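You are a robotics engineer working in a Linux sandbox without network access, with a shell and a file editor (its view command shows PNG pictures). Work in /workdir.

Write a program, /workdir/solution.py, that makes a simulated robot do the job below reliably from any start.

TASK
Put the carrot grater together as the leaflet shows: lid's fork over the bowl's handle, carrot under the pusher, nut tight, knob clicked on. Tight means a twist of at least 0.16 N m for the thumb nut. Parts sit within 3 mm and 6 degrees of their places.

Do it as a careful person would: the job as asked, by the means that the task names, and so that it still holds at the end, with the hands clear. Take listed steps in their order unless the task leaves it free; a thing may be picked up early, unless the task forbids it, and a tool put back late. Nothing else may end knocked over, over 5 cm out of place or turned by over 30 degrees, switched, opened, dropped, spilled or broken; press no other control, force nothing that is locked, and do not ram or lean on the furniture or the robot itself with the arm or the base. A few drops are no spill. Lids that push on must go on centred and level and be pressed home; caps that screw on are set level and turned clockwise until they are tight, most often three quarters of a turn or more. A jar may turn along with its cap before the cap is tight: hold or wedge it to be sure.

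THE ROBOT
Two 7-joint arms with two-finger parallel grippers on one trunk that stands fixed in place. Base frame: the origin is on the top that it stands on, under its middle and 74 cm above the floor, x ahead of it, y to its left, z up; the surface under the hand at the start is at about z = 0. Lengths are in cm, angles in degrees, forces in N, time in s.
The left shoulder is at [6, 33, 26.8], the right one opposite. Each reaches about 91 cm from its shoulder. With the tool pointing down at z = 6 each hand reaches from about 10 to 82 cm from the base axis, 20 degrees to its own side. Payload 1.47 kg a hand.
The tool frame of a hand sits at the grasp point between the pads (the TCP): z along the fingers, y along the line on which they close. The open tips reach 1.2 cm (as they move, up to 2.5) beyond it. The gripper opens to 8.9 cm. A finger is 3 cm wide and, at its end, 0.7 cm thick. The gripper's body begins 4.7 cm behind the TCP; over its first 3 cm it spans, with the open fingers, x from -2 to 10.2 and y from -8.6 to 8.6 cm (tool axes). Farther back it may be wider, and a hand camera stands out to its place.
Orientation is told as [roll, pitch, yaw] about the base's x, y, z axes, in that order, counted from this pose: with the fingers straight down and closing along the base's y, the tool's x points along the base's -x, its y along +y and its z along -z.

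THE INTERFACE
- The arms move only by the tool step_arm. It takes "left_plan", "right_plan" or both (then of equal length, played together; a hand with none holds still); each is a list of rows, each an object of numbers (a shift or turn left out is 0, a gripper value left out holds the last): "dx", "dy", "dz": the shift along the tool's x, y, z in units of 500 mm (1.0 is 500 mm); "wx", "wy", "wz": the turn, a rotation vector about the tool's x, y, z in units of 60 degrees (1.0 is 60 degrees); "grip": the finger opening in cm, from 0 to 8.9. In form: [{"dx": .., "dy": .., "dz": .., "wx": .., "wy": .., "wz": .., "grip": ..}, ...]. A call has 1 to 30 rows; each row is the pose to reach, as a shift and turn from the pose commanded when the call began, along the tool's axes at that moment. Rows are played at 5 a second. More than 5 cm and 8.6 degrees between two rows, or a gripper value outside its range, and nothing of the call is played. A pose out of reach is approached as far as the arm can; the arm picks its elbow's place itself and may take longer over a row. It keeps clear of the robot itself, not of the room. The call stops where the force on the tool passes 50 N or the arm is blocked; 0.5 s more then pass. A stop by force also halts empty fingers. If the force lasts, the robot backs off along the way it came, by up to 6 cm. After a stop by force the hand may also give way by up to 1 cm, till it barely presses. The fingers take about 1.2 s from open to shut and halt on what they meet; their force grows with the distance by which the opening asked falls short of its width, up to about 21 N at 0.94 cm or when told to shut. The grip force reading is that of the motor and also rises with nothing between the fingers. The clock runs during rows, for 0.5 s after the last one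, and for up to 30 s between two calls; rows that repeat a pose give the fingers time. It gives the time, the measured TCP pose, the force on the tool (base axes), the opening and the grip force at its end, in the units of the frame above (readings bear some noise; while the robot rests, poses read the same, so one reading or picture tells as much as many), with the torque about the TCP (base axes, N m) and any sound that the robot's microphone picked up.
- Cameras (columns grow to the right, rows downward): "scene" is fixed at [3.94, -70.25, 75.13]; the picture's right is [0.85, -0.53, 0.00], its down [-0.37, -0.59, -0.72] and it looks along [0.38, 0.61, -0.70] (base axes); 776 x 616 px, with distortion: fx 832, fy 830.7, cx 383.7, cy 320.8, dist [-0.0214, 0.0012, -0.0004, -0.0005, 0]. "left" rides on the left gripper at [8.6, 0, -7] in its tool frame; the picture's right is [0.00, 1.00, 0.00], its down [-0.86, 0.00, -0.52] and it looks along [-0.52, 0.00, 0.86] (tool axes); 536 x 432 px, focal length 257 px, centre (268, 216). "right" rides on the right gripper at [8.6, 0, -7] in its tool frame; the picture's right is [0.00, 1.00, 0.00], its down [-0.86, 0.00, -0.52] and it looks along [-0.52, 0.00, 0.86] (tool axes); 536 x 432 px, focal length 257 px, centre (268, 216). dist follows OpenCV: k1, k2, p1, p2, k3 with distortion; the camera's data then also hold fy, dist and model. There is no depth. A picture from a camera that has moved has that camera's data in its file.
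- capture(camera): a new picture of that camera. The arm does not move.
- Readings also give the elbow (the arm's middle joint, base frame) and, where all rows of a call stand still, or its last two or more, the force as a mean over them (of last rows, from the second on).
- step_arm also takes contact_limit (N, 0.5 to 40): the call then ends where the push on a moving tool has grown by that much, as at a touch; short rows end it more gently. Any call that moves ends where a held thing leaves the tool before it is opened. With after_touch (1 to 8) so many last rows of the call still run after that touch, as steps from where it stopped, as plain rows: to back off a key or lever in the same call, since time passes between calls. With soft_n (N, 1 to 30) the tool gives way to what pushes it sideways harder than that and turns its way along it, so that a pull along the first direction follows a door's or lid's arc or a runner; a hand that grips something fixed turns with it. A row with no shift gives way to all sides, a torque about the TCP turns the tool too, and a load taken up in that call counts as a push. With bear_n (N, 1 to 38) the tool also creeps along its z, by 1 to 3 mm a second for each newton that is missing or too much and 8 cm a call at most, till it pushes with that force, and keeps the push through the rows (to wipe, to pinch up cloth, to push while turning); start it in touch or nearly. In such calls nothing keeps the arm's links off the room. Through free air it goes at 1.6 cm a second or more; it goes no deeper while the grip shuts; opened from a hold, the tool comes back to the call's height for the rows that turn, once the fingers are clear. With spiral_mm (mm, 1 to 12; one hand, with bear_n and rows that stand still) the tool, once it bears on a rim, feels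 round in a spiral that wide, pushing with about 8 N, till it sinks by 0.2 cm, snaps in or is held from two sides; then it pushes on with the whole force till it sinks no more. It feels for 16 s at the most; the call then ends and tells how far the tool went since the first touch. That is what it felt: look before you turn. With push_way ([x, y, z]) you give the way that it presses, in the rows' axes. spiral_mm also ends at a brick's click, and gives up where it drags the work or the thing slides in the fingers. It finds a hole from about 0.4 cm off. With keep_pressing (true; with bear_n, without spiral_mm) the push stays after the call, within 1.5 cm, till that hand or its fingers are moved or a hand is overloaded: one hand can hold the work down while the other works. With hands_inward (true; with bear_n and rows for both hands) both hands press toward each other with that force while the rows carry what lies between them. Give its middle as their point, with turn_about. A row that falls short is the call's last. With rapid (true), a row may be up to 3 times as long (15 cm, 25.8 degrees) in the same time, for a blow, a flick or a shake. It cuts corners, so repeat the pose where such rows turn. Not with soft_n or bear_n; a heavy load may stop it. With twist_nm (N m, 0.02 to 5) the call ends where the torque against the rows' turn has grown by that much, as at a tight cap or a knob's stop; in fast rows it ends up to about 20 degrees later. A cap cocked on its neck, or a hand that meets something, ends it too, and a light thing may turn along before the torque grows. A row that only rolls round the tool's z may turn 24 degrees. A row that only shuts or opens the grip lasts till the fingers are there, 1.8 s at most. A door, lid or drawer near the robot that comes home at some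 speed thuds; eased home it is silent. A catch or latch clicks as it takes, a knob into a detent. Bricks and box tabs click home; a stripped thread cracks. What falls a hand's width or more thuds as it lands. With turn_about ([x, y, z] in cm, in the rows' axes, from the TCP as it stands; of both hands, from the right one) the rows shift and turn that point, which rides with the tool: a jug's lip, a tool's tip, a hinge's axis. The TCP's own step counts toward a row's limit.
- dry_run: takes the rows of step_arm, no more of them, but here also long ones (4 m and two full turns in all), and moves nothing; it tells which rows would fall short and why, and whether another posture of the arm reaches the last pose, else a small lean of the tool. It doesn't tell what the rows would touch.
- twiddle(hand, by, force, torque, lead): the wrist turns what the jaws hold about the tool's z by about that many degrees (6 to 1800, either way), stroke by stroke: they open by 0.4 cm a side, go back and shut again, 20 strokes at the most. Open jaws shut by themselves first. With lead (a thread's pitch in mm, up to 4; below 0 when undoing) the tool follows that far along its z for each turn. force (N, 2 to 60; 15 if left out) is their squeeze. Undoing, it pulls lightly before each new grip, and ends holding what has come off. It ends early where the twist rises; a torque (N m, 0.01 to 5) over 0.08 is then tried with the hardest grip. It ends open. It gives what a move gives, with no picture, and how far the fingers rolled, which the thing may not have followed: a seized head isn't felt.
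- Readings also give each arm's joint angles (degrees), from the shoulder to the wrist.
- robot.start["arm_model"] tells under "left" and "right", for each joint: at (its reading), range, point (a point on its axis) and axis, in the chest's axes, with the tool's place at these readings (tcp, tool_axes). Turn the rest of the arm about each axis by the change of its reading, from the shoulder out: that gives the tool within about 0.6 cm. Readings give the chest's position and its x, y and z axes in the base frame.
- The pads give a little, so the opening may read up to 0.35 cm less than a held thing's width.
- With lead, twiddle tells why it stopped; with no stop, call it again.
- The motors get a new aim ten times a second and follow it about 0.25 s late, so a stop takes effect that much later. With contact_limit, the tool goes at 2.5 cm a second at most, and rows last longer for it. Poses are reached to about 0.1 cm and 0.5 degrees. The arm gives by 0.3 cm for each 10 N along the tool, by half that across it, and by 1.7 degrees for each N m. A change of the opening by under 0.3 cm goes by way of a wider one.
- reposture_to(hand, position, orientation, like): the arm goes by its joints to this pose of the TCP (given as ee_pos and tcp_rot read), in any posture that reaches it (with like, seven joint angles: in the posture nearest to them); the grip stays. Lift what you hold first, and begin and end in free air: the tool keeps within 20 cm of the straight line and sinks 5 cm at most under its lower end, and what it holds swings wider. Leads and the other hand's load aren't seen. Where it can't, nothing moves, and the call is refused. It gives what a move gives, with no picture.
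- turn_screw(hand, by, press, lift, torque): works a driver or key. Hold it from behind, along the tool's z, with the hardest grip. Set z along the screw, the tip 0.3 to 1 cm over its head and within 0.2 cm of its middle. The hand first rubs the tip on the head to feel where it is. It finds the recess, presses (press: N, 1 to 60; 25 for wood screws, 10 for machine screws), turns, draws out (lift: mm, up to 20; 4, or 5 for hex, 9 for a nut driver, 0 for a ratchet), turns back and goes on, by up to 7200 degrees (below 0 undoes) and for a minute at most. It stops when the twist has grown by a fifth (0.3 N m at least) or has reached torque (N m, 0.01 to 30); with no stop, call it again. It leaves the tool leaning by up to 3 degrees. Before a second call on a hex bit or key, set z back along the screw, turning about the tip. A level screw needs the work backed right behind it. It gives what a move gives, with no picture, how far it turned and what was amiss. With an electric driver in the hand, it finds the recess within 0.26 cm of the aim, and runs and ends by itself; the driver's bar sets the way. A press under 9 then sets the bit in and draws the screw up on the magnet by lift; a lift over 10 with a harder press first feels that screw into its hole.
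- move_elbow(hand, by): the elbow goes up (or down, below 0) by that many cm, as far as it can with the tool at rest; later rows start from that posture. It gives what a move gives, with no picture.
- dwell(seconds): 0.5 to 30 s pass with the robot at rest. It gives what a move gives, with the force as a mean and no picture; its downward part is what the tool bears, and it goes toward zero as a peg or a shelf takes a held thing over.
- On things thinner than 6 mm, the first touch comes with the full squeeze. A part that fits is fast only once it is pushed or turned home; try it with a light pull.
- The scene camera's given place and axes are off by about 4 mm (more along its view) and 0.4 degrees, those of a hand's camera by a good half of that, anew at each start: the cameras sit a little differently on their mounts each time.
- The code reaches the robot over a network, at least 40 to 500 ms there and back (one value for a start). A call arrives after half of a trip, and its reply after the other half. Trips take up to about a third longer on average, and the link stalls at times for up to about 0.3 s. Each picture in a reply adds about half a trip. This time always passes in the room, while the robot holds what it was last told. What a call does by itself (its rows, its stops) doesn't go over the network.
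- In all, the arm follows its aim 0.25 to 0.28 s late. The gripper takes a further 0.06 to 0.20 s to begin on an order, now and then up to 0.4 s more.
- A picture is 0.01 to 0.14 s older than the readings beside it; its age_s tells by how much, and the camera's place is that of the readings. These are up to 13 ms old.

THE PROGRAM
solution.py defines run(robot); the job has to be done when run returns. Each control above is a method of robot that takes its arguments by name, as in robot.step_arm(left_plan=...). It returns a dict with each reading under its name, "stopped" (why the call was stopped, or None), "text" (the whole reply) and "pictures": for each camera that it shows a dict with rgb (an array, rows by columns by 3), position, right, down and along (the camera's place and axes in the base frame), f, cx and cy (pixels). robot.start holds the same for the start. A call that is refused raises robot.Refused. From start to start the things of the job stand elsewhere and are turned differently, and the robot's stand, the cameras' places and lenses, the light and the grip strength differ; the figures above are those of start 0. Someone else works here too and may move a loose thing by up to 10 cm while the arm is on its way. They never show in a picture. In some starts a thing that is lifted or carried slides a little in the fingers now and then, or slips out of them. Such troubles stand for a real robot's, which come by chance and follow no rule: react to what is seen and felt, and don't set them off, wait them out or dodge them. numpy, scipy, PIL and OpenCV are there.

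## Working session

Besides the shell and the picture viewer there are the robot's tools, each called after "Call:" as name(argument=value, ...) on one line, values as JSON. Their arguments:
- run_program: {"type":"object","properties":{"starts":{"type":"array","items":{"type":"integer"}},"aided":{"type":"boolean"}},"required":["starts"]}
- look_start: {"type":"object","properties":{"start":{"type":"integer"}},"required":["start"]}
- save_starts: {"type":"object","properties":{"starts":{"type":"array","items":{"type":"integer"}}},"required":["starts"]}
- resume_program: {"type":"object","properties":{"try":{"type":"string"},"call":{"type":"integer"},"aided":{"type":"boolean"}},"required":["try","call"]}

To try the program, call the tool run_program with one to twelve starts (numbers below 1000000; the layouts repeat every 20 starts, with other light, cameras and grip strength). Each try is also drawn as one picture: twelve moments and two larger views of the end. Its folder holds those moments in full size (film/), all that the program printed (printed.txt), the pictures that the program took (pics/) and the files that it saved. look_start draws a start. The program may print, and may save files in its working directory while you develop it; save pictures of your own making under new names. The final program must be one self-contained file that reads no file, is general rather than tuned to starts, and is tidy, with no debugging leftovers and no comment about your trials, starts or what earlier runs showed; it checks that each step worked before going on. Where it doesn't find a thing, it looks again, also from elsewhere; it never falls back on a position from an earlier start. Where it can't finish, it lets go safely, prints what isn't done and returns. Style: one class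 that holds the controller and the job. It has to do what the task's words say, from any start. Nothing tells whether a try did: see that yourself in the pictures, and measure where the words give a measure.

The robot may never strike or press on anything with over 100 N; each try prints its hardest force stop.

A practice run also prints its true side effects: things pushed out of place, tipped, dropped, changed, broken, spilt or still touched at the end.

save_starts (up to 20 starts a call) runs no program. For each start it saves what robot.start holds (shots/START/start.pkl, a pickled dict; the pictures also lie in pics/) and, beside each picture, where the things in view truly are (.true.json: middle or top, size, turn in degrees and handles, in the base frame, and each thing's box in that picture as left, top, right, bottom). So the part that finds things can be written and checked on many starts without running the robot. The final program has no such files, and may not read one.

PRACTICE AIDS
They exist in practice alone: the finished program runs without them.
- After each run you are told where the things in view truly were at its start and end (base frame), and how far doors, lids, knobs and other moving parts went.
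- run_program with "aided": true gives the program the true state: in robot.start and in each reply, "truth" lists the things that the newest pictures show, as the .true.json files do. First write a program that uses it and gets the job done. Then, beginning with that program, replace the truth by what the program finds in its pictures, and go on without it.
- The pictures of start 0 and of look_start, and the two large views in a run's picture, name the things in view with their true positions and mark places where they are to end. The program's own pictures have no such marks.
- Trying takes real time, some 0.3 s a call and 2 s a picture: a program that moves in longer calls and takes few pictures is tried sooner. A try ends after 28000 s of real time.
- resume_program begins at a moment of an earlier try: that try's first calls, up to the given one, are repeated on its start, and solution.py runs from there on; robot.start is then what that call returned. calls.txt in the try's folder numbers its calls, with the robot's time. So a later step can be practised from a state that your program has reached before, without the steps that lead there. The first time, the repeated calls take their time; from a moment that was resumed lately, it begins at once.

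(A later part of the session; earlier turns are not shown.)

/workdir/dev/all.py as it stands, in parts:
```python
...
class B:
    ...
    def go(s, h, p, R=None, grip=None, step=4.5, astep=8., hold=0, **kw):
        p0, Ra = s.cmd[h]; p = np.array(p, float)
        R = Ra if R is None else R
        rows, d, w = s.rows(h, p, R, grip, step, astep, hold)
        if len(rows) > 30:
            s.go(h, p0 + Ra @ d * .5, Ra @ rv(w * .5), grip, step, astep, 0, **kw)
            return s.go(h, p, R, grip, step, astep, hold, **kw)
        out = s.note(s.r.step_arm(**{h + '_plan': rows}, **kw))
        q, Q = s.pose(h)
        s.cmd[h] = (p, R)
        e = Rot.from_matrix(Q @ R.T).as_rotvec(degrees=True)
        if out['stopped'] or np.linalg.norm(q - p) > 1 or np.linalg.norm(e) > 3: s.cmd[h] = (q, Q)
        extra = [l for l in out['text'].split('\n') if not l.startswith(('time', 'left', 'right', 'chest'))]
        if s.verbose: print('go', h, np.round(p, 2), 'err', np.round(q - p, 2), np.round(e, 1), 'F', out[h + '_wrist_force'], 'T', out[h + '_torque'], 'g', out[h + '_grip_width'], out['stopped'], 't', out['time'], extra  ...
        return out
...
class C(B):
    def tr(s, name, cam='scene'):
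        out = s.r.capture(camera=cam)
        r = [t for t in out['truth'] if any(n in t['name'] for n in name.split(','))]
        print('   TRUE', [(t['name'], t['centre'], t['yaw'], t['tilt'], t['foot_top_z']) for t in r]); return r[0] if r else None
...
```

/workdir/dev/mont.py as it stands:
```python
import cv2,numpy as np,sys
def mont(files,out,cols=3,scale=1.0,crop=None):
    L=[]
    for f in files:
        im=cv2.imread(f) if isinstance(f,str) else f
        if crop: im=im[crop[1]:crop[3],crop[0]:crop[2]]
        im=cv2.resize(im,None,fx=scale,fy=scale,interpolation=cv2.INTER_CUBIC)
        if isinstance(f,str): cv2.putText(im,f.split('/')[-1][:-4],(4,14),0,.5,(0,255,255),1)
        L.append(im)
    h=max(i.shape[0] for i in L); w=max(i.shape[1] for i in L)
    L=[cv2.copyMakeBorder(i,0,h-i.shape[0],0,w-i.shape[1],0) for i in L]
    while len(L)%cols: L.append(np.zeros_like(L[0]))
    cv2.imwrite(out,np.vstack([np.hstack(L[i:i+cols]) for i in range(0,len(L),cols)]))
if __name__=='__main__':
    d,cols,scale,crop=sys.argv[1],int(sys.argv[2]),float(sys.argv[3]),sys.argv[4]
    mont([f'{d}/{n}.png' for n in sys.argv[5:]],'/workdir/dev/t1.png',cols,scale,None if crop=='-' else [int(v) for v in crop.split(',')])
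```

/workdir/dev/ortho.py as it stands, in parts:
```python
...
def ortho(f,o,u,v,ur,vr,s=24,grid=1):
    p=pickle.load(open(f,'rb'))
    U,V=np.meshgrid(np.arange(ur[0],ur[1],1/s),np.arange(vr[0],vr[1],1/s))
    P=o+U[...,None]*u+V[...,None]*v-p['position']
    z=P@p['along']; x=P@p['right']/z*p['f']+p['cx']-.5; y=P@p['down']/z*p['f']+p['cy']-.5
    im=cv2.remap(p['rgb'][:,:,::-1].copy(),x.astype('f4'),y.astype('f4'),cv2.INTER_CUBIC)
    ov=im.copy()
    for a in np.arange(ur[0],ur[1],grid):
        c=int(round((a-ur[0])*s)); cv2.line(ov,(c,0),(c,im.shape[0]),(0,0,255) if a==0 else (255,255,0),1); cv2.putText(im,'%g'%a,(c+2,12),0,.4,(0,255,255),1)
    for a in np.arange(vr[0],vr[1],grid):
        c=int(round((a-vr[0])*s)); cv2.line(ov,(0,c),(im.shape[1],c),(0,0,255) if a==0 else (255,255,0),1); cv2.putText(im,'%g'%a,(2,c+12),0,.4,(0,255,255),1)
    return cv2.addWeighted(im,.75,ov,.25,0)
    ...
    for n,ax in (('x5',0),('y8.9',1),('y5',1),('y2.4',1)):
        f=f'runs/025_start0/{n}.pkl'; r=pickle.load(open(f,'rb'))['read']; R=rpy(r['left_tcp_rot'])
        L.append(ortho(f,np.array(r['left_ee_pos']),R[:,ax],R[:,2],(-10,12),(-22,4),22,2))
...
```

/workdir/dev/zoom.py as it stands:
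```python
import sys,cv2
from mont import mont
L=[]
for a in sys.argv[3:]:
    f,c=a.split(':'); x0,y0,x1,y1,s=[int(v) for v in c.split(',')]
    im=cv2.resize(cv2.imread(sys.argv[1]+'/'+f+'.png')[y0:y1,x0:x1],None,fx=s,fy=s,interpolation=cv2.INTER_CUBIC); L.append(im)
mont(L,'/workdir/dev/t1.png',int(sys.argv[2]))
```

View /workdir/dev/t1.png

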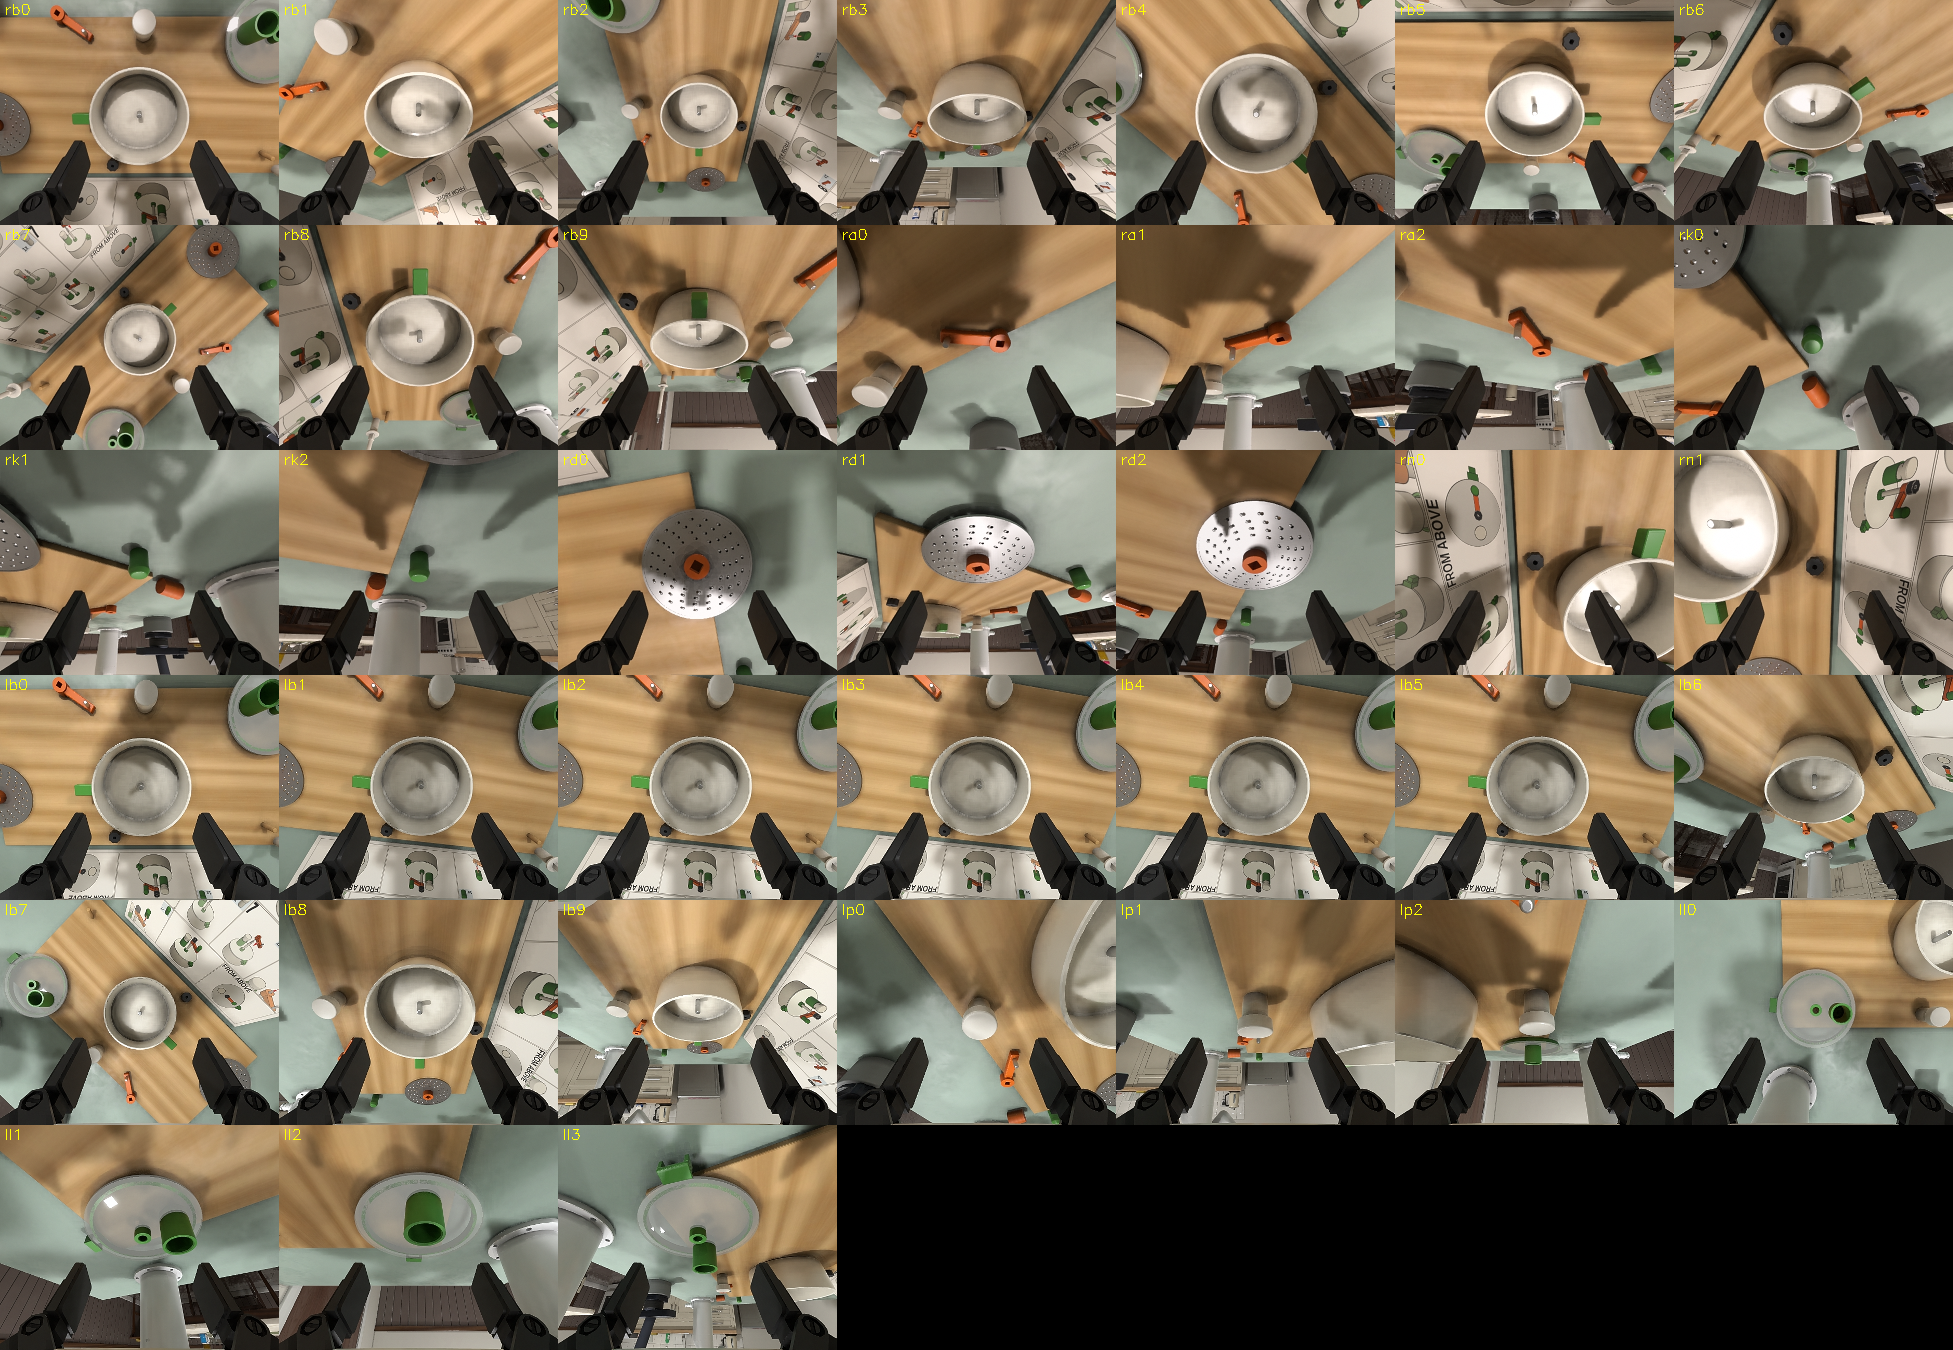

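```bash
mkdir -p /workdir/src; cd /workdir; cat > src/a_geometry.py <<'E'
"""Assembles the carrot grater with two arms and their hand cameras.

Every part has a small solid model. The models are fitted to the edges in the pictures, keep the
hands clear of things, and give the grasps. Lengths are in cm, angles in degrees, forces in N.
"""
from types import SimpleNamespace as Record

import cv2
import numpy as np
from scipy.spatial.transform import Rotation

NOTHING, WHITE, STEEL, BLACK, ORANGE, GREEN, CLEAR, FINGER, WOOD = range(9)
UP = np.array([0., 0., 1.])


# ---------------------------------------------------------------- poses (4 x 4 matrices)

def pose(place=(0, 0, 0), turn=(0, 0, 0)):
    """The pose at `place`, turned by the rotation vector `turn`."""
    result = np.eye(4)
    result[:3, :3] = Rotation.from_rotvec(turn, degrees=True).as_matrix()
    result[:3, 3] = place
    return result


def spin(angle):
    return pose(turn=(0, 0, angle))


def inverse(frame):
    return np.linalg.inv(frame)


def apply(frame, points):
    return np.asarray(points) @ frame[:3, :3].T + frame[:3, 3]


def nudged(frame, shift=(0, 0, 0), turn=(0, 0, 0)):
    """The pose shifted, and turned about its own origin, along the outer axes."""
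    result = pose(turn=turn) @ frame
    result[:3, 3] = frame[:3, 3] + shift
    return result


def change(start, end):
    """The shift and turn (six numbers) that nudge `start` to `end`."""
    turn = Rotation.from_matrix(end[:3, :3] @ start[:3, :3].T).as_rotvec(degrees=True)
    return np.r_[end[:3, 3] - start[:3, 3], turn]


def length(vector):
    return np.linalg.norm(vector, axis=-1)


def wrapped(angle, period=360):
    return (angle + period / 2) % period - period / 2


def bearing(vector):
    return np.degrees(np.arctan2(vector[1], vector[0]))


def lean(frame):
    """The angle between the z axis of a pose and the vertical."""
    return np.degrees(np.arccos(np.clip(frame[2, 2], -1, 1)))


def attitude(heading, tilt=0):
    """A hand that points down, its camera toward `heading`, leaning to that side by `tilt`."""
    return spin(heading) @ pose(turn=(0, tilt, 0)) @ pose(turn=(180, 0, 0))


# ---------------------------------------------------------------- solids
# A solid lists its edges as samples (point, step along the edge, the normals of both faces).
# `hit` tells how far rays go till they meet it, `distance` how far points are from it.

def edge_line(start, end, normal, other):
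    count = int(np.clip(length(end - start) / .2, 2, 40))
    step = (end - start) / count
    return [(start + step * (i + .5), step, normal, other) for i in range(count)]


def outside(*gaps):
    """The signed distance to a body, from the gaps to it along axes at right angles."""
    gaps = np.stack(gaps, axis=-1)
    return length(np.maximum(gaps, 0)) + np.minimum(gaps.max(axis=-1), 0)


def lathe(colour, profile, x=0.):
    """A solid of revolution about the upright through (x, 0); (r, z) runs anticlockwise."""
    first = np.array(profile, float)
    run = np.roll(first, -1, axis=0) - first
    normals = run[:, ::-1] * (1, -1) / length(run)[:, None]
    centre = np.array([x, 0, 0])
    rise = np.where(run[:, 1] == 0, 1e-3 * run[:, 0], run[:, 1])
    slope = run[:, 0] / rise
    (inner, low), (outer, high) = first.min(axis=0), first.max(axis=0)

    def swept(pair, angle):
        return np.array([pair[0] * np.cos(angle), pair[0] * np.sin(angle), pair[1]])

    edges = []
    for i, corner in enumerate(first):
        count = int(np.clip(corner[0] * 30, 20, 110)) if corner[0] else 0
        for angle in np.linspace(0, 2 * np.pi, count, endpoint=False):
            step = swept((2 * np.pi * corner[0] / count, 0), angle + np.pi / 2)
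            edges.append((centre + swept(corner, angle), step,
                          swept(normals[i - 1], angle), swept(normals[i], angle)))

    def contour(eye):
        eye, lines = eye - centre, []
        for corner, side, normal in zip(first, run, normals):
            if normal[0] > .3:
                cosine = (normal @ corner - normal[1] * eye[2]) / (normal[0] * length(eye[:2]) + 1e-9)
                for sign in (-1, 1) if abs(cosine) < .97 else ():
                    angle = np.arctan2(eye[1], eye[0]) + sign * np.arccos(cosine)
                    lines += edge_line(centre + swept(corner, angle), centre + swept(corner + side, angle),
                                       swept(normal, angle - .1), swept(normal, angle + .1))
        return lines

    def hit(eye, rays):
        eye = eye - centre
        radius, widening = first[:, 0] + slope * (eye[2] - first[:, 1]), slope * rays[:, 2:]
        a = (rays[:, :2] ** 2).sum(axis=1)[:, None] - widening ** 2
        b = (rays[:, :2] @ eye[:2])[:, None] - radius * widening
        root = np.sqrt(b ** 2 - a * (eye[:2] @ eye[:2] - radius ** 2))
        reach = np.stack([(root - b) / a, (-root - b) / a])
        share = (eye[2] + reach * rays[:, 2:] - first[:, 1]) / rise
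        return np.where((reach > 0) & (share >= 0) & (share <= 1), reach, np.inf).min(axis=(0, 2))

    def distance(points):
        radius, z = np.hypot(points[..., 0] - x, points[..., 1]), points[..., 2]
        return outside(np.maximum(radius - outer, inner - radius if inner else -np.inf),
                       np.maximum(low - z, z - high))

    return Record(colour=colour, edges=edges, contour=contour, hit=hit, distance=distance)


def rod(colour, radius, low, high, bore=0., x=0.):
    return lathe(colour, [(bore, low), (radius, low), (radius, high), (bore, high)], x)


def prism(colour, corners, low, high):
    """An upright prism on anticlockwise corners."""
    first = np.array(corners, float)
    run = np.roll(first, -1, axis=0) - first
    normals = np.c_[run[:, 1], -run[:, 0], np.zeros(len(run))] / length(run)[:, None]
    least, most = np.r_[first.min(axis=0), low], np.r_[first.max(axis=0), high]
    edges = []
    for i, (corner, side) in enumerate(zip(first, run)):
        edges += edge_line(np.r_[corner, high], np.r_[corner + side, high], normals[i], UP)
        if high > low:
            edges += edge_line(np.r_[corner, low], np.r_[corner + side, low], normals[i], -UP)
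            edges += edge_line(np.r_[corner, low], np.r_[corner, high], normals[i - 1], normals[i])

    def hit(eye, rays):
        start, facing = first - eye[:2], rays[:, :2] @ normals[:, :2].T
        reach = (start * normals[:, :2]).sum(axis=1) / facing
        share = (rays[:, :2] @ run.T * reach - (start * run).sum(axis=1)) / (run ** 2).sum(axis=1)
        crossed = (share >= 0) & (share < 1)
        z = eye[2] + reach * rays[:, 2:]
        nearest = np.where(crossed & (reach > 0) & (z >= low) & (z <= high), reach, np.inf).min(axis=1)
        face = (np.clip(eye[2], low, high) - eye[2]) / rays[:, 2]
        on_face = (face > 0) & ((crossed & (reach > face[:, None])).sum(axis=1) % 2 == 1)
        return np.where(on_face, np.minimum(face, nearest), nearest)

    def distance(points):
        return outside(*np.moveaxis(np.maximum(least - points, points - most), -1, 0))

    return Record(colour=colour, edges=edges, contour=lambda eye: [], hit=hit, distance=distance)


def block(colour, xs, ys, zs):
    return prism(colour, [(xs[0], ys[0]), (xs[1], ys[0]), (xs[1], ys[1]), (xs[0], ys[1])], *zs)


def square(colour, half, low, high):
    return block(colour, (-half, half), (-half, half), (low, high))


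def shape(*solids, marks=()):
    """A rigid thing. `marks` are seen by their edges but hide nothing (holes, clear plastic)."""
    drawn = solids + tuple(marks)
    edges = np.array([edge for solid in drawn for edge in solid.edges])
    colours = np.concatenate([[solid.colour] * len(solid.edges) for solid in drawn])
    middle = (edges[:, 0].min(axis=0) + edges[:, 0].max(axis=0)) / 2
    return Record(solids=solids, drawn=drawn, edges=edges, colours=colours, middle=middle,
                  radius=length(edges[:, 0] - middle).max())


def cast(scene, eye, rays):
    """How far each ray goes in a scene of (shape, pose) pairs, and the colour that it meets."""
    depth, colour = np.full(len(rays), np.inf), np.full(len(rays), NOTHING)
    for form, place in scene:
        origin, local = apply(inverse(place), eye), rays @ place[:3, :3]
        near = np.flatnonzero(length(np.cross(local, form.middle - origin)) < form.radius + .1)
        for solid in form.solids if len(near) else ():
            with np.errstate(all='ignore'):
                reach = solid.hit(origin, local[near])
            first = reach < depth[near]
            depth[near[first]], colour[near[first]] = reach[first], solid.colour
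    return depth, colour

E
cat > dev/models.py <<'E'
D = dict(
 bowl=dict(ro=8.05, ri=7.6, h=6.6, fl=.8, pr=.4, ph=4.0, hx=10.75, hy=.8, h0=4.0, h1=5.6),
 spindle=dict(sr=1., f0=3.7, f1=4., fr=1.8, q=.62, q1=5.4, r=.6, r1=12.8, s=.4, s1=14., t=.3, t1=15.4),
 disc=dict(r=6.95, t=.3, hr=1.5, h=1.5, q=.66),
 lid=dict(r=8.2, p0=1.2, p1=1.5, br=1.15, bb=.65, b1=2.5, cr=1.9, cb=1.55, c1=5.4, cx=-4.6, f0=8.1, f1=9.6, fy=1.3, fz=.9, fz1=1.5),
 carrot=dict(r=1.4, h=3.8),
 pusher=dict(r=1.45, c0=3.3, cr=1.9, h=4.4),
 crank=dict(r=1.2, h=1.2, q=.43, x1=6.7, y=.7, b0=0., b1=1.1, pr=.38, px=6., p1=2.6),
 nut=dict(ro=1.3, ri=1.12, h=1.4, b=.35),
 knob=dict(r=1.2, s=2.2, r2=1.05, s2=2.7, r3=.65, h=3.),
)
def build(name, d):
    d = Record(**d)
    if name == 'bowl': return shape(rod(WHITE, d.ro, 0, d.h, d.ri), rod(WHITE, d.ri, 0, d.fl), rod(STEEL, d.pr, d.fl, d.ph), block(GREEN, (8., d.hx), (-d.hy, d.hy), (d.h0, d.h1)))
    if name == 'spindle': return shape(rod(WHITE, d.sr, 0, d.f0), rod(WHITE, d.fr, d.f0, d.f1), square(WHITE, d.q, d.f1, d.q1), rod(WHITE, d.r, d.q1, d.r1), square(STEEL, d.s, d.r1, d.s1), rod(STEEL, d.t, d.s1, d.t1))
    if name == 'disc': return shape(rod(STEEL, d.r, 0, d.t), rod(ORANGE, d.hr, d.t, d.h), marks=[square(ORANGE, d.q, d.h, d.h)])
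    if name == 'lid': return shape(rod(GREEN, d.br, d.p1, d.b1, d.bb), rod(GREEN, d.cr, d.p1, d.c1, d.cb, d.cx), block(GREEN, (d.f0, d.f1), (-d.fy, d.fy), (d.fz, d.fz1)), marks=[rod(CLEAR, d.r, d.p0, d.p1)])
    if name == 'carrot': return shape(rod(ORANGE, d.r, 0, d.h))
    if name == 'pusher': return shape(rod(WHITE, d.r, 0, d.c0), rod(WHITE, d.cr, d.c0, d.h))
    if name == 'crank': return shape(rod(ORANGE, d.r, 0, d.h), block(ORANGE, (.9, d.x1), (-d.y, d.y), (d.b0, d.b1)), rod(STEEL, d.pr, d.b1, d.p1, x=d.px), marks=[square(ORANGE, d.q, d.h, d.h)])
    if name == 'nut': return shape(prism(BLACK, [((d.ro, d.ri)[i % 2] * np.cos(i * np.pi / 8), (d.ro, d.ri)[i % 2] * np.sin(i * np.pi / 8)) for i in range(16)], 0, d.h), marks=[rod(BLACK, d.b, d.h - .01, d.h)])
    if name == 'knob': return shape(lathe(GREEN, [(0, 0), (d.r, 0), (d.r, d.s), (d.r2, d.s2), (d.r3, d.h), (0, d.h)]))
E
python3 dev/zoom.py runs/026_start0 4 ra0:180,170,350,260,3 ra1:200,170,370,260,3 ra2:190,160,360,270,3 rn0:228,176,308,256,4 rk1:228,166,308,266,5 rk2:228,166,308,266,5 lp1:218,166,318,266,5 rd0:218,166,318,266,5 ll3:150,50,400,300,2 ll1:150,80,400,300,2 rb9:218,130,318,260,4 rb6:240,110,410,250,3
```

```text
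(no output)
```

View /workdir/dev/t1.png

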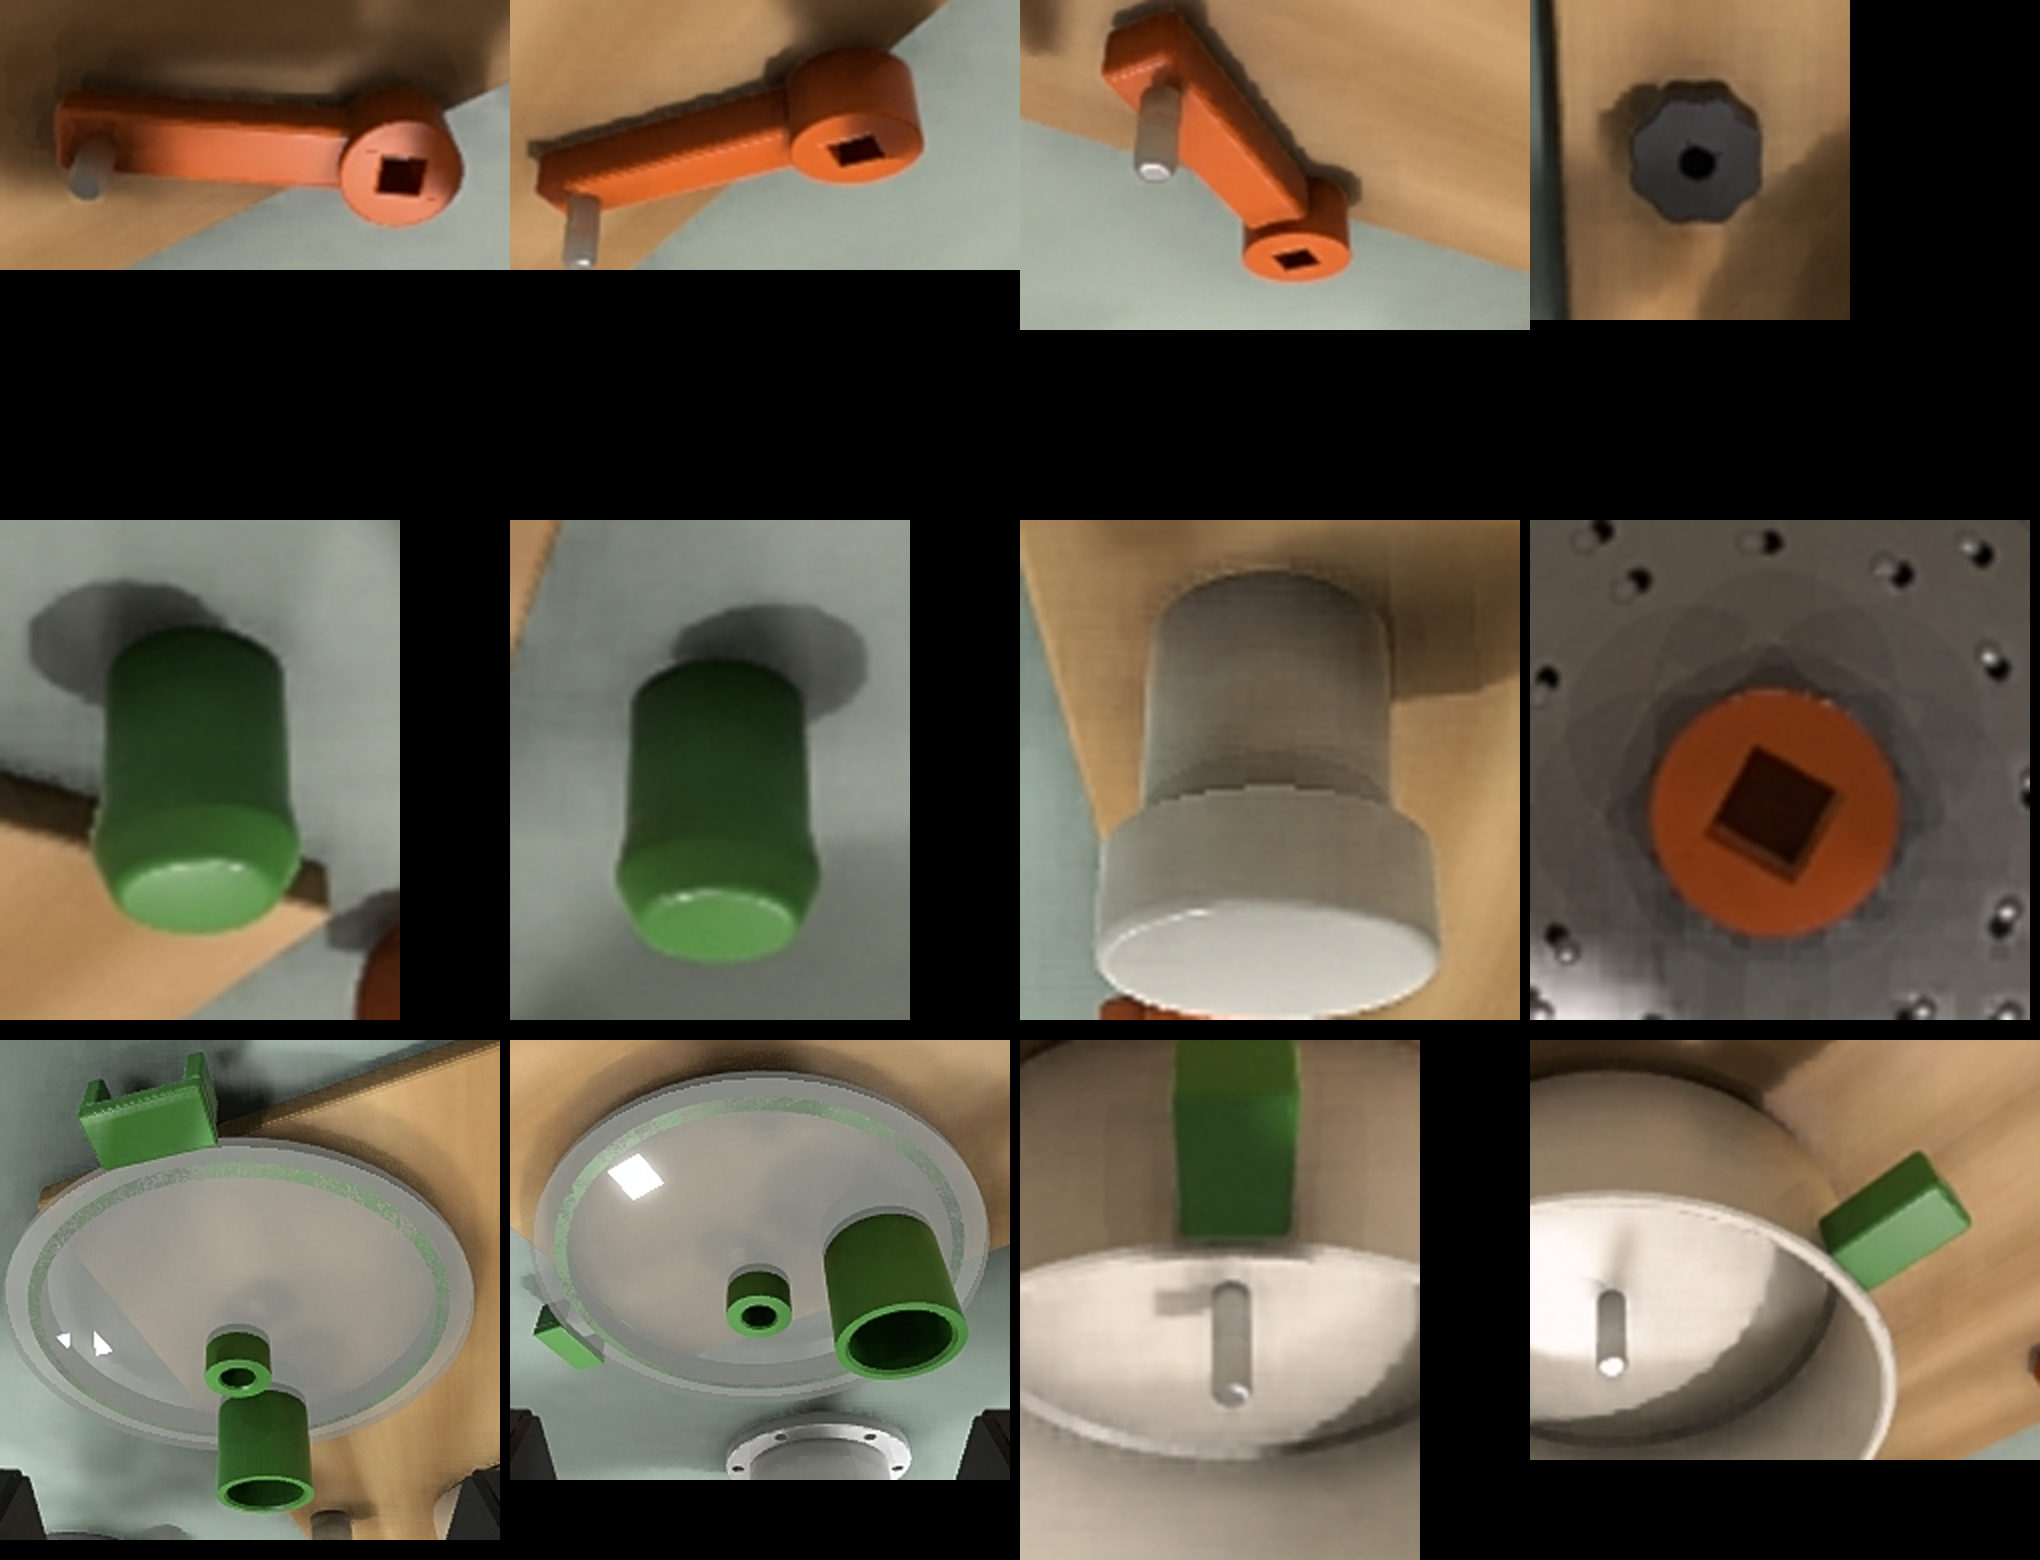

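```bash
cd /workdir; cat > src/c_vision.py <<'E'

# ---------------------------------------------------------------- fitting models to pictures
# A view holds the picture (`rgb`), the camera (`eye`, `focal`, `centre`), the pose of its hand
# (`tool`) and the other things that stood around then (`scene`).

def project(view, points):
    local = apply(inverse(view.eye), points)
    return view.focal * local[..., :2] / np.maximum(local[..., 2:], .1) + view.centre, local


def sight(view, pixels):
    rays = np.c_[(pixels - view.centre) / view.focal, np.ones(len(pixels))] @ view.eye[:3, :3].T
    return rays / length(rays)[:, None]


def in_picture(view, pixels, margin):
    return ((pixels > margin) & (pixels < np.array(view.rgb.shape[1::-1]) - margin)).all(axis=-1)


def outline(view, form, place):
    """The edges of a thing that a view should show: where, and between which colours."""
    eye = apply(inverse(place), view.eye[:3, 3])
    edges = np.concatenate([form.edges] + [np.reshape(s.contour(eye), (-1, 4, 3)) for s in form.drawn])
    facing = np.einsum('nij,nj->ni', edges[:, 2:], eye - edges[:, 0]) > 0
    crease = facing.all(axis=1) & ((edges[:, 2] * edges[:, 3]).sum(axis=1) < .85)
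    lifted = edges[:, 0] + .012 * (edges[:, 2:] * facing[..., None]).sum(axis=1)
    pixels = project(view, apply(place, edges[:, 0]))[0]
    steps = project(view, apply(place, edges[:, 0] + edges[:, 1] * .1))[0] * 10 - pixels * 10
    keep = (crease | (facing[:, 0] != facing[:, 1])) & in_picture(view, pixels, 4)
    points, pixels, steps = edges[keep, 0], pixels[keep], steps[keep]
    normals = steps[:, ::-1] * (1, -1) / (length(steps)[:, None] + 1e-9)
    direct = apply(place, lifted[keep]) - view.eye[:3, 3]
    rays = np.r_[direct / length(direct)[:, None],
                 sight(view, pixels - 1.5 * normals), sight(view, pixels + 1.5 * normals)]
    depth, colours = (a.reshape(3, -1) for a in cast([(form, place)] + view.scene, view.eye[:3, 3], rays))
    shown = (depth[0] > length(direct) - .03) & ~(depth[1:] < length(direct) - 2.5).any(axis=0)
    return Record(points=points[shown], pixels=pixels[shown], normals=normals[shown],
                  weights=np.minimum(length(steps[shown]) / 2, 1.5), sides=colours[1:, shown].T)


def find_edges(view, edges, reach):
    """The best few edges in the picture across each expected edge: their offsets and quality."""
    offsets = np.arange(-reach - 2.5, reach + 2.6, .5)
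    across, along = edges.normals[:, None], edges.normals[:, None, ::-1] * (1, -1)
    strip = 0
    for aside in (-1.2, 0, 1.2):
        spots = (edges.pixels[:, None] + offsets[:, None] * across + aside * along).astype(np.float32)
        strip = strip + cv2.remap(view.rgb, spots, None, cv2.INTER_CUBIC, borderMode=cv2.BORDER_REPLICATE) / 3
    slope = length(strip[:, 3:-1] - strip[:, 1:-3] + (strip[:, 4:] - strip[:, :-4]) / 2) / 2
    before, here, after = slope[:, 2:-4], slope[:, 3:-3], slope[:, 4:-2]
    peak = (here > before) & (here >= after)
    found = offsets[5:-5] + .25 * (before - after) / np.minimum(before - 2 * here + after, -1e-6)
    quality = peak * here ** 2 / (here ** 2 + (3 + .025 * strip[:, 5:-5].mean(axis=2)) ** 2)
    quality *= agreement(strip[:, 2:-8], strip[:, 8:-2], edges.sides)
    best = np.argsort(-quality / (1 + (found / reach) ** 2), axis=1)[:, :4]
    return np.take_along_axis(found, best, 1), np.take_along_axis(quality, best, 1)


def edge_equations(view, edges, found, place, blur):
    """Normal equations that pull a thing (first six unknowns) and the camera onto found edges."""
    points = apply(place, edges.points)
    pixels, local = project(view, points)
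    misses = found[0] - ((pixels - edges.pixels) * edges.normals).sum(axis=1)[:, None]
    beliefs = found[1] * np.exp(-.5 * (misses / blur) ** 2)
    total = beliefs.sum(axis=1)
    miss, weights = (beliefs * misses).sum(axis=1) / (total + 1e-9), edges.weights * total / (total + .15)
    pull = np.c_[edges.normals, -(edges.normals * local[:, :2]).sum(axis=1) / local[:, 2]]
    pull *= view.focal / local[:, 2:]
    outer = pull @ view.eye[:3, :3].T
    slopes = np.c_[outer, np.radians(np.cross(points - place[:3, 3], outer)),
                   -pull, -np.radians(np.cross(local, pull))]
    weighted = slopes.T * weights / blur ** 2
    return weighted @ slopes, weighted @ miss, edges.weights @ beliefs.max(axis=1)


def fit(form, guess, views, spread, reach=6, held=False):
    """Moves a thing from `guess` onto the edges in the views.

    `spread` is the doubt in the guess along and about the outer axes. A held thing is placed in
    the frame of the hand. `support` is the share of its edges that the pictures bear out.
    """
    prior = np.diag(1 / np.square(spread))
    place, matrix, support, amount = guess, prior, 0., 0.
    for reach in [reach] + [r for r in (6, 2.5) if r < reach]:
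        traced = []
        for view in views:
            frame = view.tool if held else np.eye(4)
            edges = outline(view, form, frame @ place)
            if len(edges.points):
                seen_from = Record(**{**vars(view), 'eye': inverse(frame) @ view.eye})
                traced.append((seen_from, edges, find_edges(view, edges, reach)))
        amount = sum(edges.weights.sum() for _, edges, _ in traced)
        for blur in np.geomspace(reach / 2, max(reach / 6, .7), 7):
            matrix, vector, support = prior, prior @ change(place, guess), 0.
            for view, edges, found in traced:
                a, b, borne = edge_equations(view, edges, found, place, blur)
                matrix, vector, support = matrix + a[:6, :6], vector + b[:6], support + borne
            place = nudged(place, *np.linalg.solve(matrix, vector).reshape(2, 3))
    return Record(pose=place, doubt=np.sqrt(np.diag(np.linalg.inv(matrix))),
                  support=support / (amount + 3), amount=amount)

E
cat > dev/lib.py <<'E'
import pickle, sys, glob, json, time
for f in ('src/a_geometry.py', 'src/c_vision.py', 'dev/models.py'): exec(open('/workdir/' + f).read())
np.set_printoptions(precision=3, suppress=True, linewidth=200)
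sys.path.insert(0, '/workdir/dev')
from mont import mont
def agreement(a, b, sides): return 1
def tip(w): return np.sqrt(30.25 - (w / 2 - .8) ** 2) - 3
def fingers(w):
    t, S = tip(w), []
    for s in (-1, 1):
        S += [block(FINGER, (-1.55, 1.55), sorted((s * w / 2, s * (w / 2 + .8))), (t - 3.9, t + .05)),
              block(FINGER, (-1.4, 1.4), sorted((s * (w / 2 + .1), s * (w / 2 + 1.5))), (t - 9, t - .9)),
              block(FINGER, (-1.4, 1.4), sorted((s * (w / 2 + .1), s * (w / 2 + 4.5))), (t - 9, t - 4.8))]
    return shape(*S)
NOM = np.eye(4); NOM[:3, :3] = np.array([[0, 1, 0], [-.8558, 0, -.5173], [-.5173, 0, .8558]]).T; NOM[:3, 3] = 8.6, 0, -7
def load(f):
    p = pickle.load(open('/workdir/runs/' + f + '.pkl', 'rb')); r = p['read']
    h = min(('left', 'right'), key=lambda h: abs(np.linalg.norm(p['position'] - r[h + '_ee_pos']) - 11.1))
    cam = np.eye(4); cam[:3, :3] = Rotation.from_matrix(np.c_[p['right'], p['down'], p['along']]).as_matrix(); cam[:3, 3] = p['position']
    tool = pose(r[h + '_ee_pos']); tool[:3, :3] = Rotation.from_euler('xyz', r[h + '_tcp_rot'], degrees=True).as_matrix() @ np.diag([-1., 1, -1])
    return Record(name=f, hand=h, rgb=p['rgb'].astype('f4'), given=cam, eye=cam, focal=p['f'], centre=np.array([p['cx'] - .5, p['cy'] - .5]), tool=tool,
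                  scene=[(fingers(r[h + '_grip_width']), tool)], truth={t['name']: t for t in p['truth'] or []}, read=r)
def draw(view, form, place, scale=4, pad=12, size=None):
    e = outline(view, form, place)
    if not len(e.points): return np.zeros((10, 10, 3), 'u1')
    lo = np.maximum(e.pixels.min(0) - pad, 0).astype(int); hi = (e.pixels.max(0) + pad).astype(int)
    if size: scale = size / (hi - lo).max()
    im = cv2.resize(view.rgb[lo[1]:hi[1], lo[0]:hi[0], ::-1].clip(0, 255).astype('u1'), None, fx=scale, fy=scale, interpolation=cv2.INTER_CUBIC)
    for p in e.pixels: cv2.circle(im, tuple(np.round(((p - lo + .5) * scale - .5) * 16).astype(int)), 16, (255, 0, 255), -1, cv2.LINE_AA, 4)
    return im
def bundle(name, T, views, mounts, free=(), cams=True, source='given', spread=(1, 1, 1, 1, 1, 10), rounds=(6, 3, 2.5, 2), focal=False, quiet=False):
    """dev: joint fit of pose(s), mounts and dimensions. T: one pose or a list (one per view group)"""
    d = D[name]; hands = sorted({v.hand for v in views})
    Ts = T if isinstance(T, list) else [T]
    n = 6 * len(Ts) + 6 * len(hands) + len(free); G = list(Ts)
    for reach in rounds:
        form = build(name, d); tr = []
        for v in views:
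            v.eye = (v.given if source == 'given' else v.tool @ NOM) @ mounts[v.hand]
            g = getattr(v, 'group', 0); e = outline(v, form, Ts[g]); e.d = []
            for k in free:
                e2 = outline(v, build(name, {**d, k: d[k] + .004}), Ts[g])
                j = length(e.points[:, None] - e2.points[None]).argmin(1); dd = e2.points[j] - e.points; dd[length(dd) > .012] = 0
                e.d.append(dd / .004)
            tr.append((v, g, e, find_edges(v, e, reach)))
        for blur in np.geomspace(reach / 2, max(reach / 6, .6), 7):
            A = np.eye(n) * 1e-6; b = np.zeros(n); res = []
            for g in range(len(Ts)):
                P = 1 / np.square(spread); A[6 * g:6 * g + 6, 6 * g:6 * g + 6] += np.diag(P); b[6 * g:6 * g + 6] += P * change(Ts[g], G[g])
            o = 6 * len(Ts)
            for i in range(len(hands)): A[o + 6 * i:o + 6 * i + 6, o + 6 * i:o + 6 * i + 6] += np.eye(6) * (10 if cams else 1e10)
            for i in range(len(free)): A[n - 1 - i, n - 1 - i] += 300
            for v, g, e, found in tr:
                v.eye = (v.given if source == 'given' else v.tool @ NOM) @ mounts[v.hand]
                pts = apply(Ts[g], e.points); px, X = project(v, pts)
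                m = found[0] - ((px - e.pixels) * e.normals).sum(1)[:, None]; B = found[1] * np.exp(-.5 * (m / blur) ** 2); t = B.sum(1)
                miss = (B * m).sum(1) / (t + 1e-9); w = e.weights * t / (t + .15)
                pull = np.c_[e.normals, -(e.normals * X[:, :2]).sum(1) / X[:, 2]] * v.focal / X[:, 2:]; out = pull @ v.eye[:3, :3].T
                J = np.zeros((len(w), n)); J[:, 6 * g:6 * g + 6] = np.c_[out, np.radians(np.cross(pts - Ts[g][:3, 3], out))]
                i = o + 6 * hands.index(v.hand); J[:, i:i + 6] = np.c_[-pull, -np.radians(np.cross(X, pull))]
                for i, dd in enumerate(e.d): J[:, n - len(free) + i] = (out * (dd @ Ts[g][:3, :3].T)).sum(1)
                A += (J.T * w) @ J / blur ** 2; b += (J.T * w) @ miss / blur ** 2
                res.append((np.sqrt(w @ miss ** 2 / w.sum()), e.weights @ B.max(1) / e.weights.sum()))
            x = np.linalg.solve(A, b)
            for g in range(len(Ts)): Ts[g] = nudged(Ts[g], x[6 * g:6 * g + 3], x[6 * g + 3:6 * g + 6])
            for i, h in enumerate(hands): mounts[h] = mounts[h] @ pose(*x[o + 6 * i:o + 6 * i + 6].reshape(2, 3))
            for i, k in enumerate(free):
                d[k] += x[n - len(free) + i]
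                for v, g, e, found in tr: e.points = e.points + e.d[i] * x[n - len(free) + i]
    sd = np.sqrt(np.diag(np.linalg.inv(A)))
    if not quiet:
        for T_ in Ts: print(name, change(np.eye(4), T_))
        print('  rms', np.mean(res, 0), np.array(res)[:, 0])
        if cams:
            for i, h in enumerate(hands): print('  ', h, change(np.eye(4), mounts[h]), 'sd', sd[o + 6 * i:o + 6 * i + 6])
        if free: print('  ', ', '.join(f'{k}={d[k]:.3f}±{s:.3f}' for k, s in zip(free, sd[n - len(free):])))
    return Ts if isinstance(T, list) else Ts[0]
E
cat > dev/e1.py <<'E'
exec(open('/workdir/dev/lib.py').read())
V = [load(f'026_start0/rb{i}') for i in range(10)] + [load(f'026_start0/lb{i}') for i in (0, 1, 6, 7, 8, 9)]
for source in ('tool', 'given'):
    M = dict(left=np.eye(4), right=np.eye(4))
    T = pose((39.2, 3, 1), (0, 0, -90))
    T = bundle('bowl', T, V, M, source=source, rounds=(10, 6, 3), quiet=True)
    T = bundle('bowl', T, V, M, free='ri fl pr ph hx hy h0 h1 ro'.split(), source=source, rounds=(5, 3, 3, 2, 2))
pickle.dump(M, open('dev/M0.pkl', 'wb'))
mont([draw(V[i], build('bowl', D['bowl']), T, size=620) for i in (0, 3, 6, 8, 9, 14)], 'dev/t1.png', 3)
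E
time python3 dev/e1.py
```

```text
bowl [ 39.187   3.      0.954  -0.073  -0.047 -89.756]
  rms [0.334 0.756] [0.361 0.367 0.325 0.368 0.354 0.38  0.382 0.289 0.378 0.429 0.232 0.282 0.362 0.275 0.26  0.307]
   left [-0.129  0.025  0.049  0.183 -0.365  0.234] sd [0.012 0.01  0.016 0.021 0.026 0.038]
   right [-0.047 -0.193 -0.149  0.438 -0.105 -0.012] sd [0.008 0.007 0.016 0.015 0.019 0.032]
   ri=7.634±0.005, fl=1.119±0.005, pr=0.477±0.003, ph=4.006±0.010, hx=10.777±0.009, hy=0.923±0.003, h0=4.686±0.015, h1=5.281±0.009, ro=8.013±0.006
bowl [ 39.127   3.      0.884  -0.086  -0.174 -89.978]
  rms [0.388 0.69 ] [0.328 0.368 0.373 0.445 0.34  0.399 0.37  0.288 0.372 0.411 0.444 0.469 0.365 0.434 0.424 0.386]
   left [-0.024 -0.488  0.175 -0.622 -0.719  0.381] sd [0.012 0.01  0.017 0.021 0.027 0.037]
   right [-0.036 -0.258 -0.176  0.433 -0.095  0.007] sd [0.008 0.007 0.016 0.015 0.019 0.032]
   ri=7.653±0.005, fl=1.114±0.006, pr=0.469±0.003, ph=4.002±0.010, hx=10.811±0.009, hy=0.939±0.003, h0=5.264±0.012, h1=5.275±0.009, ro=8.029±0.006
real	2m3.317s
user	1m29.243s
sys	0m7.537s
```

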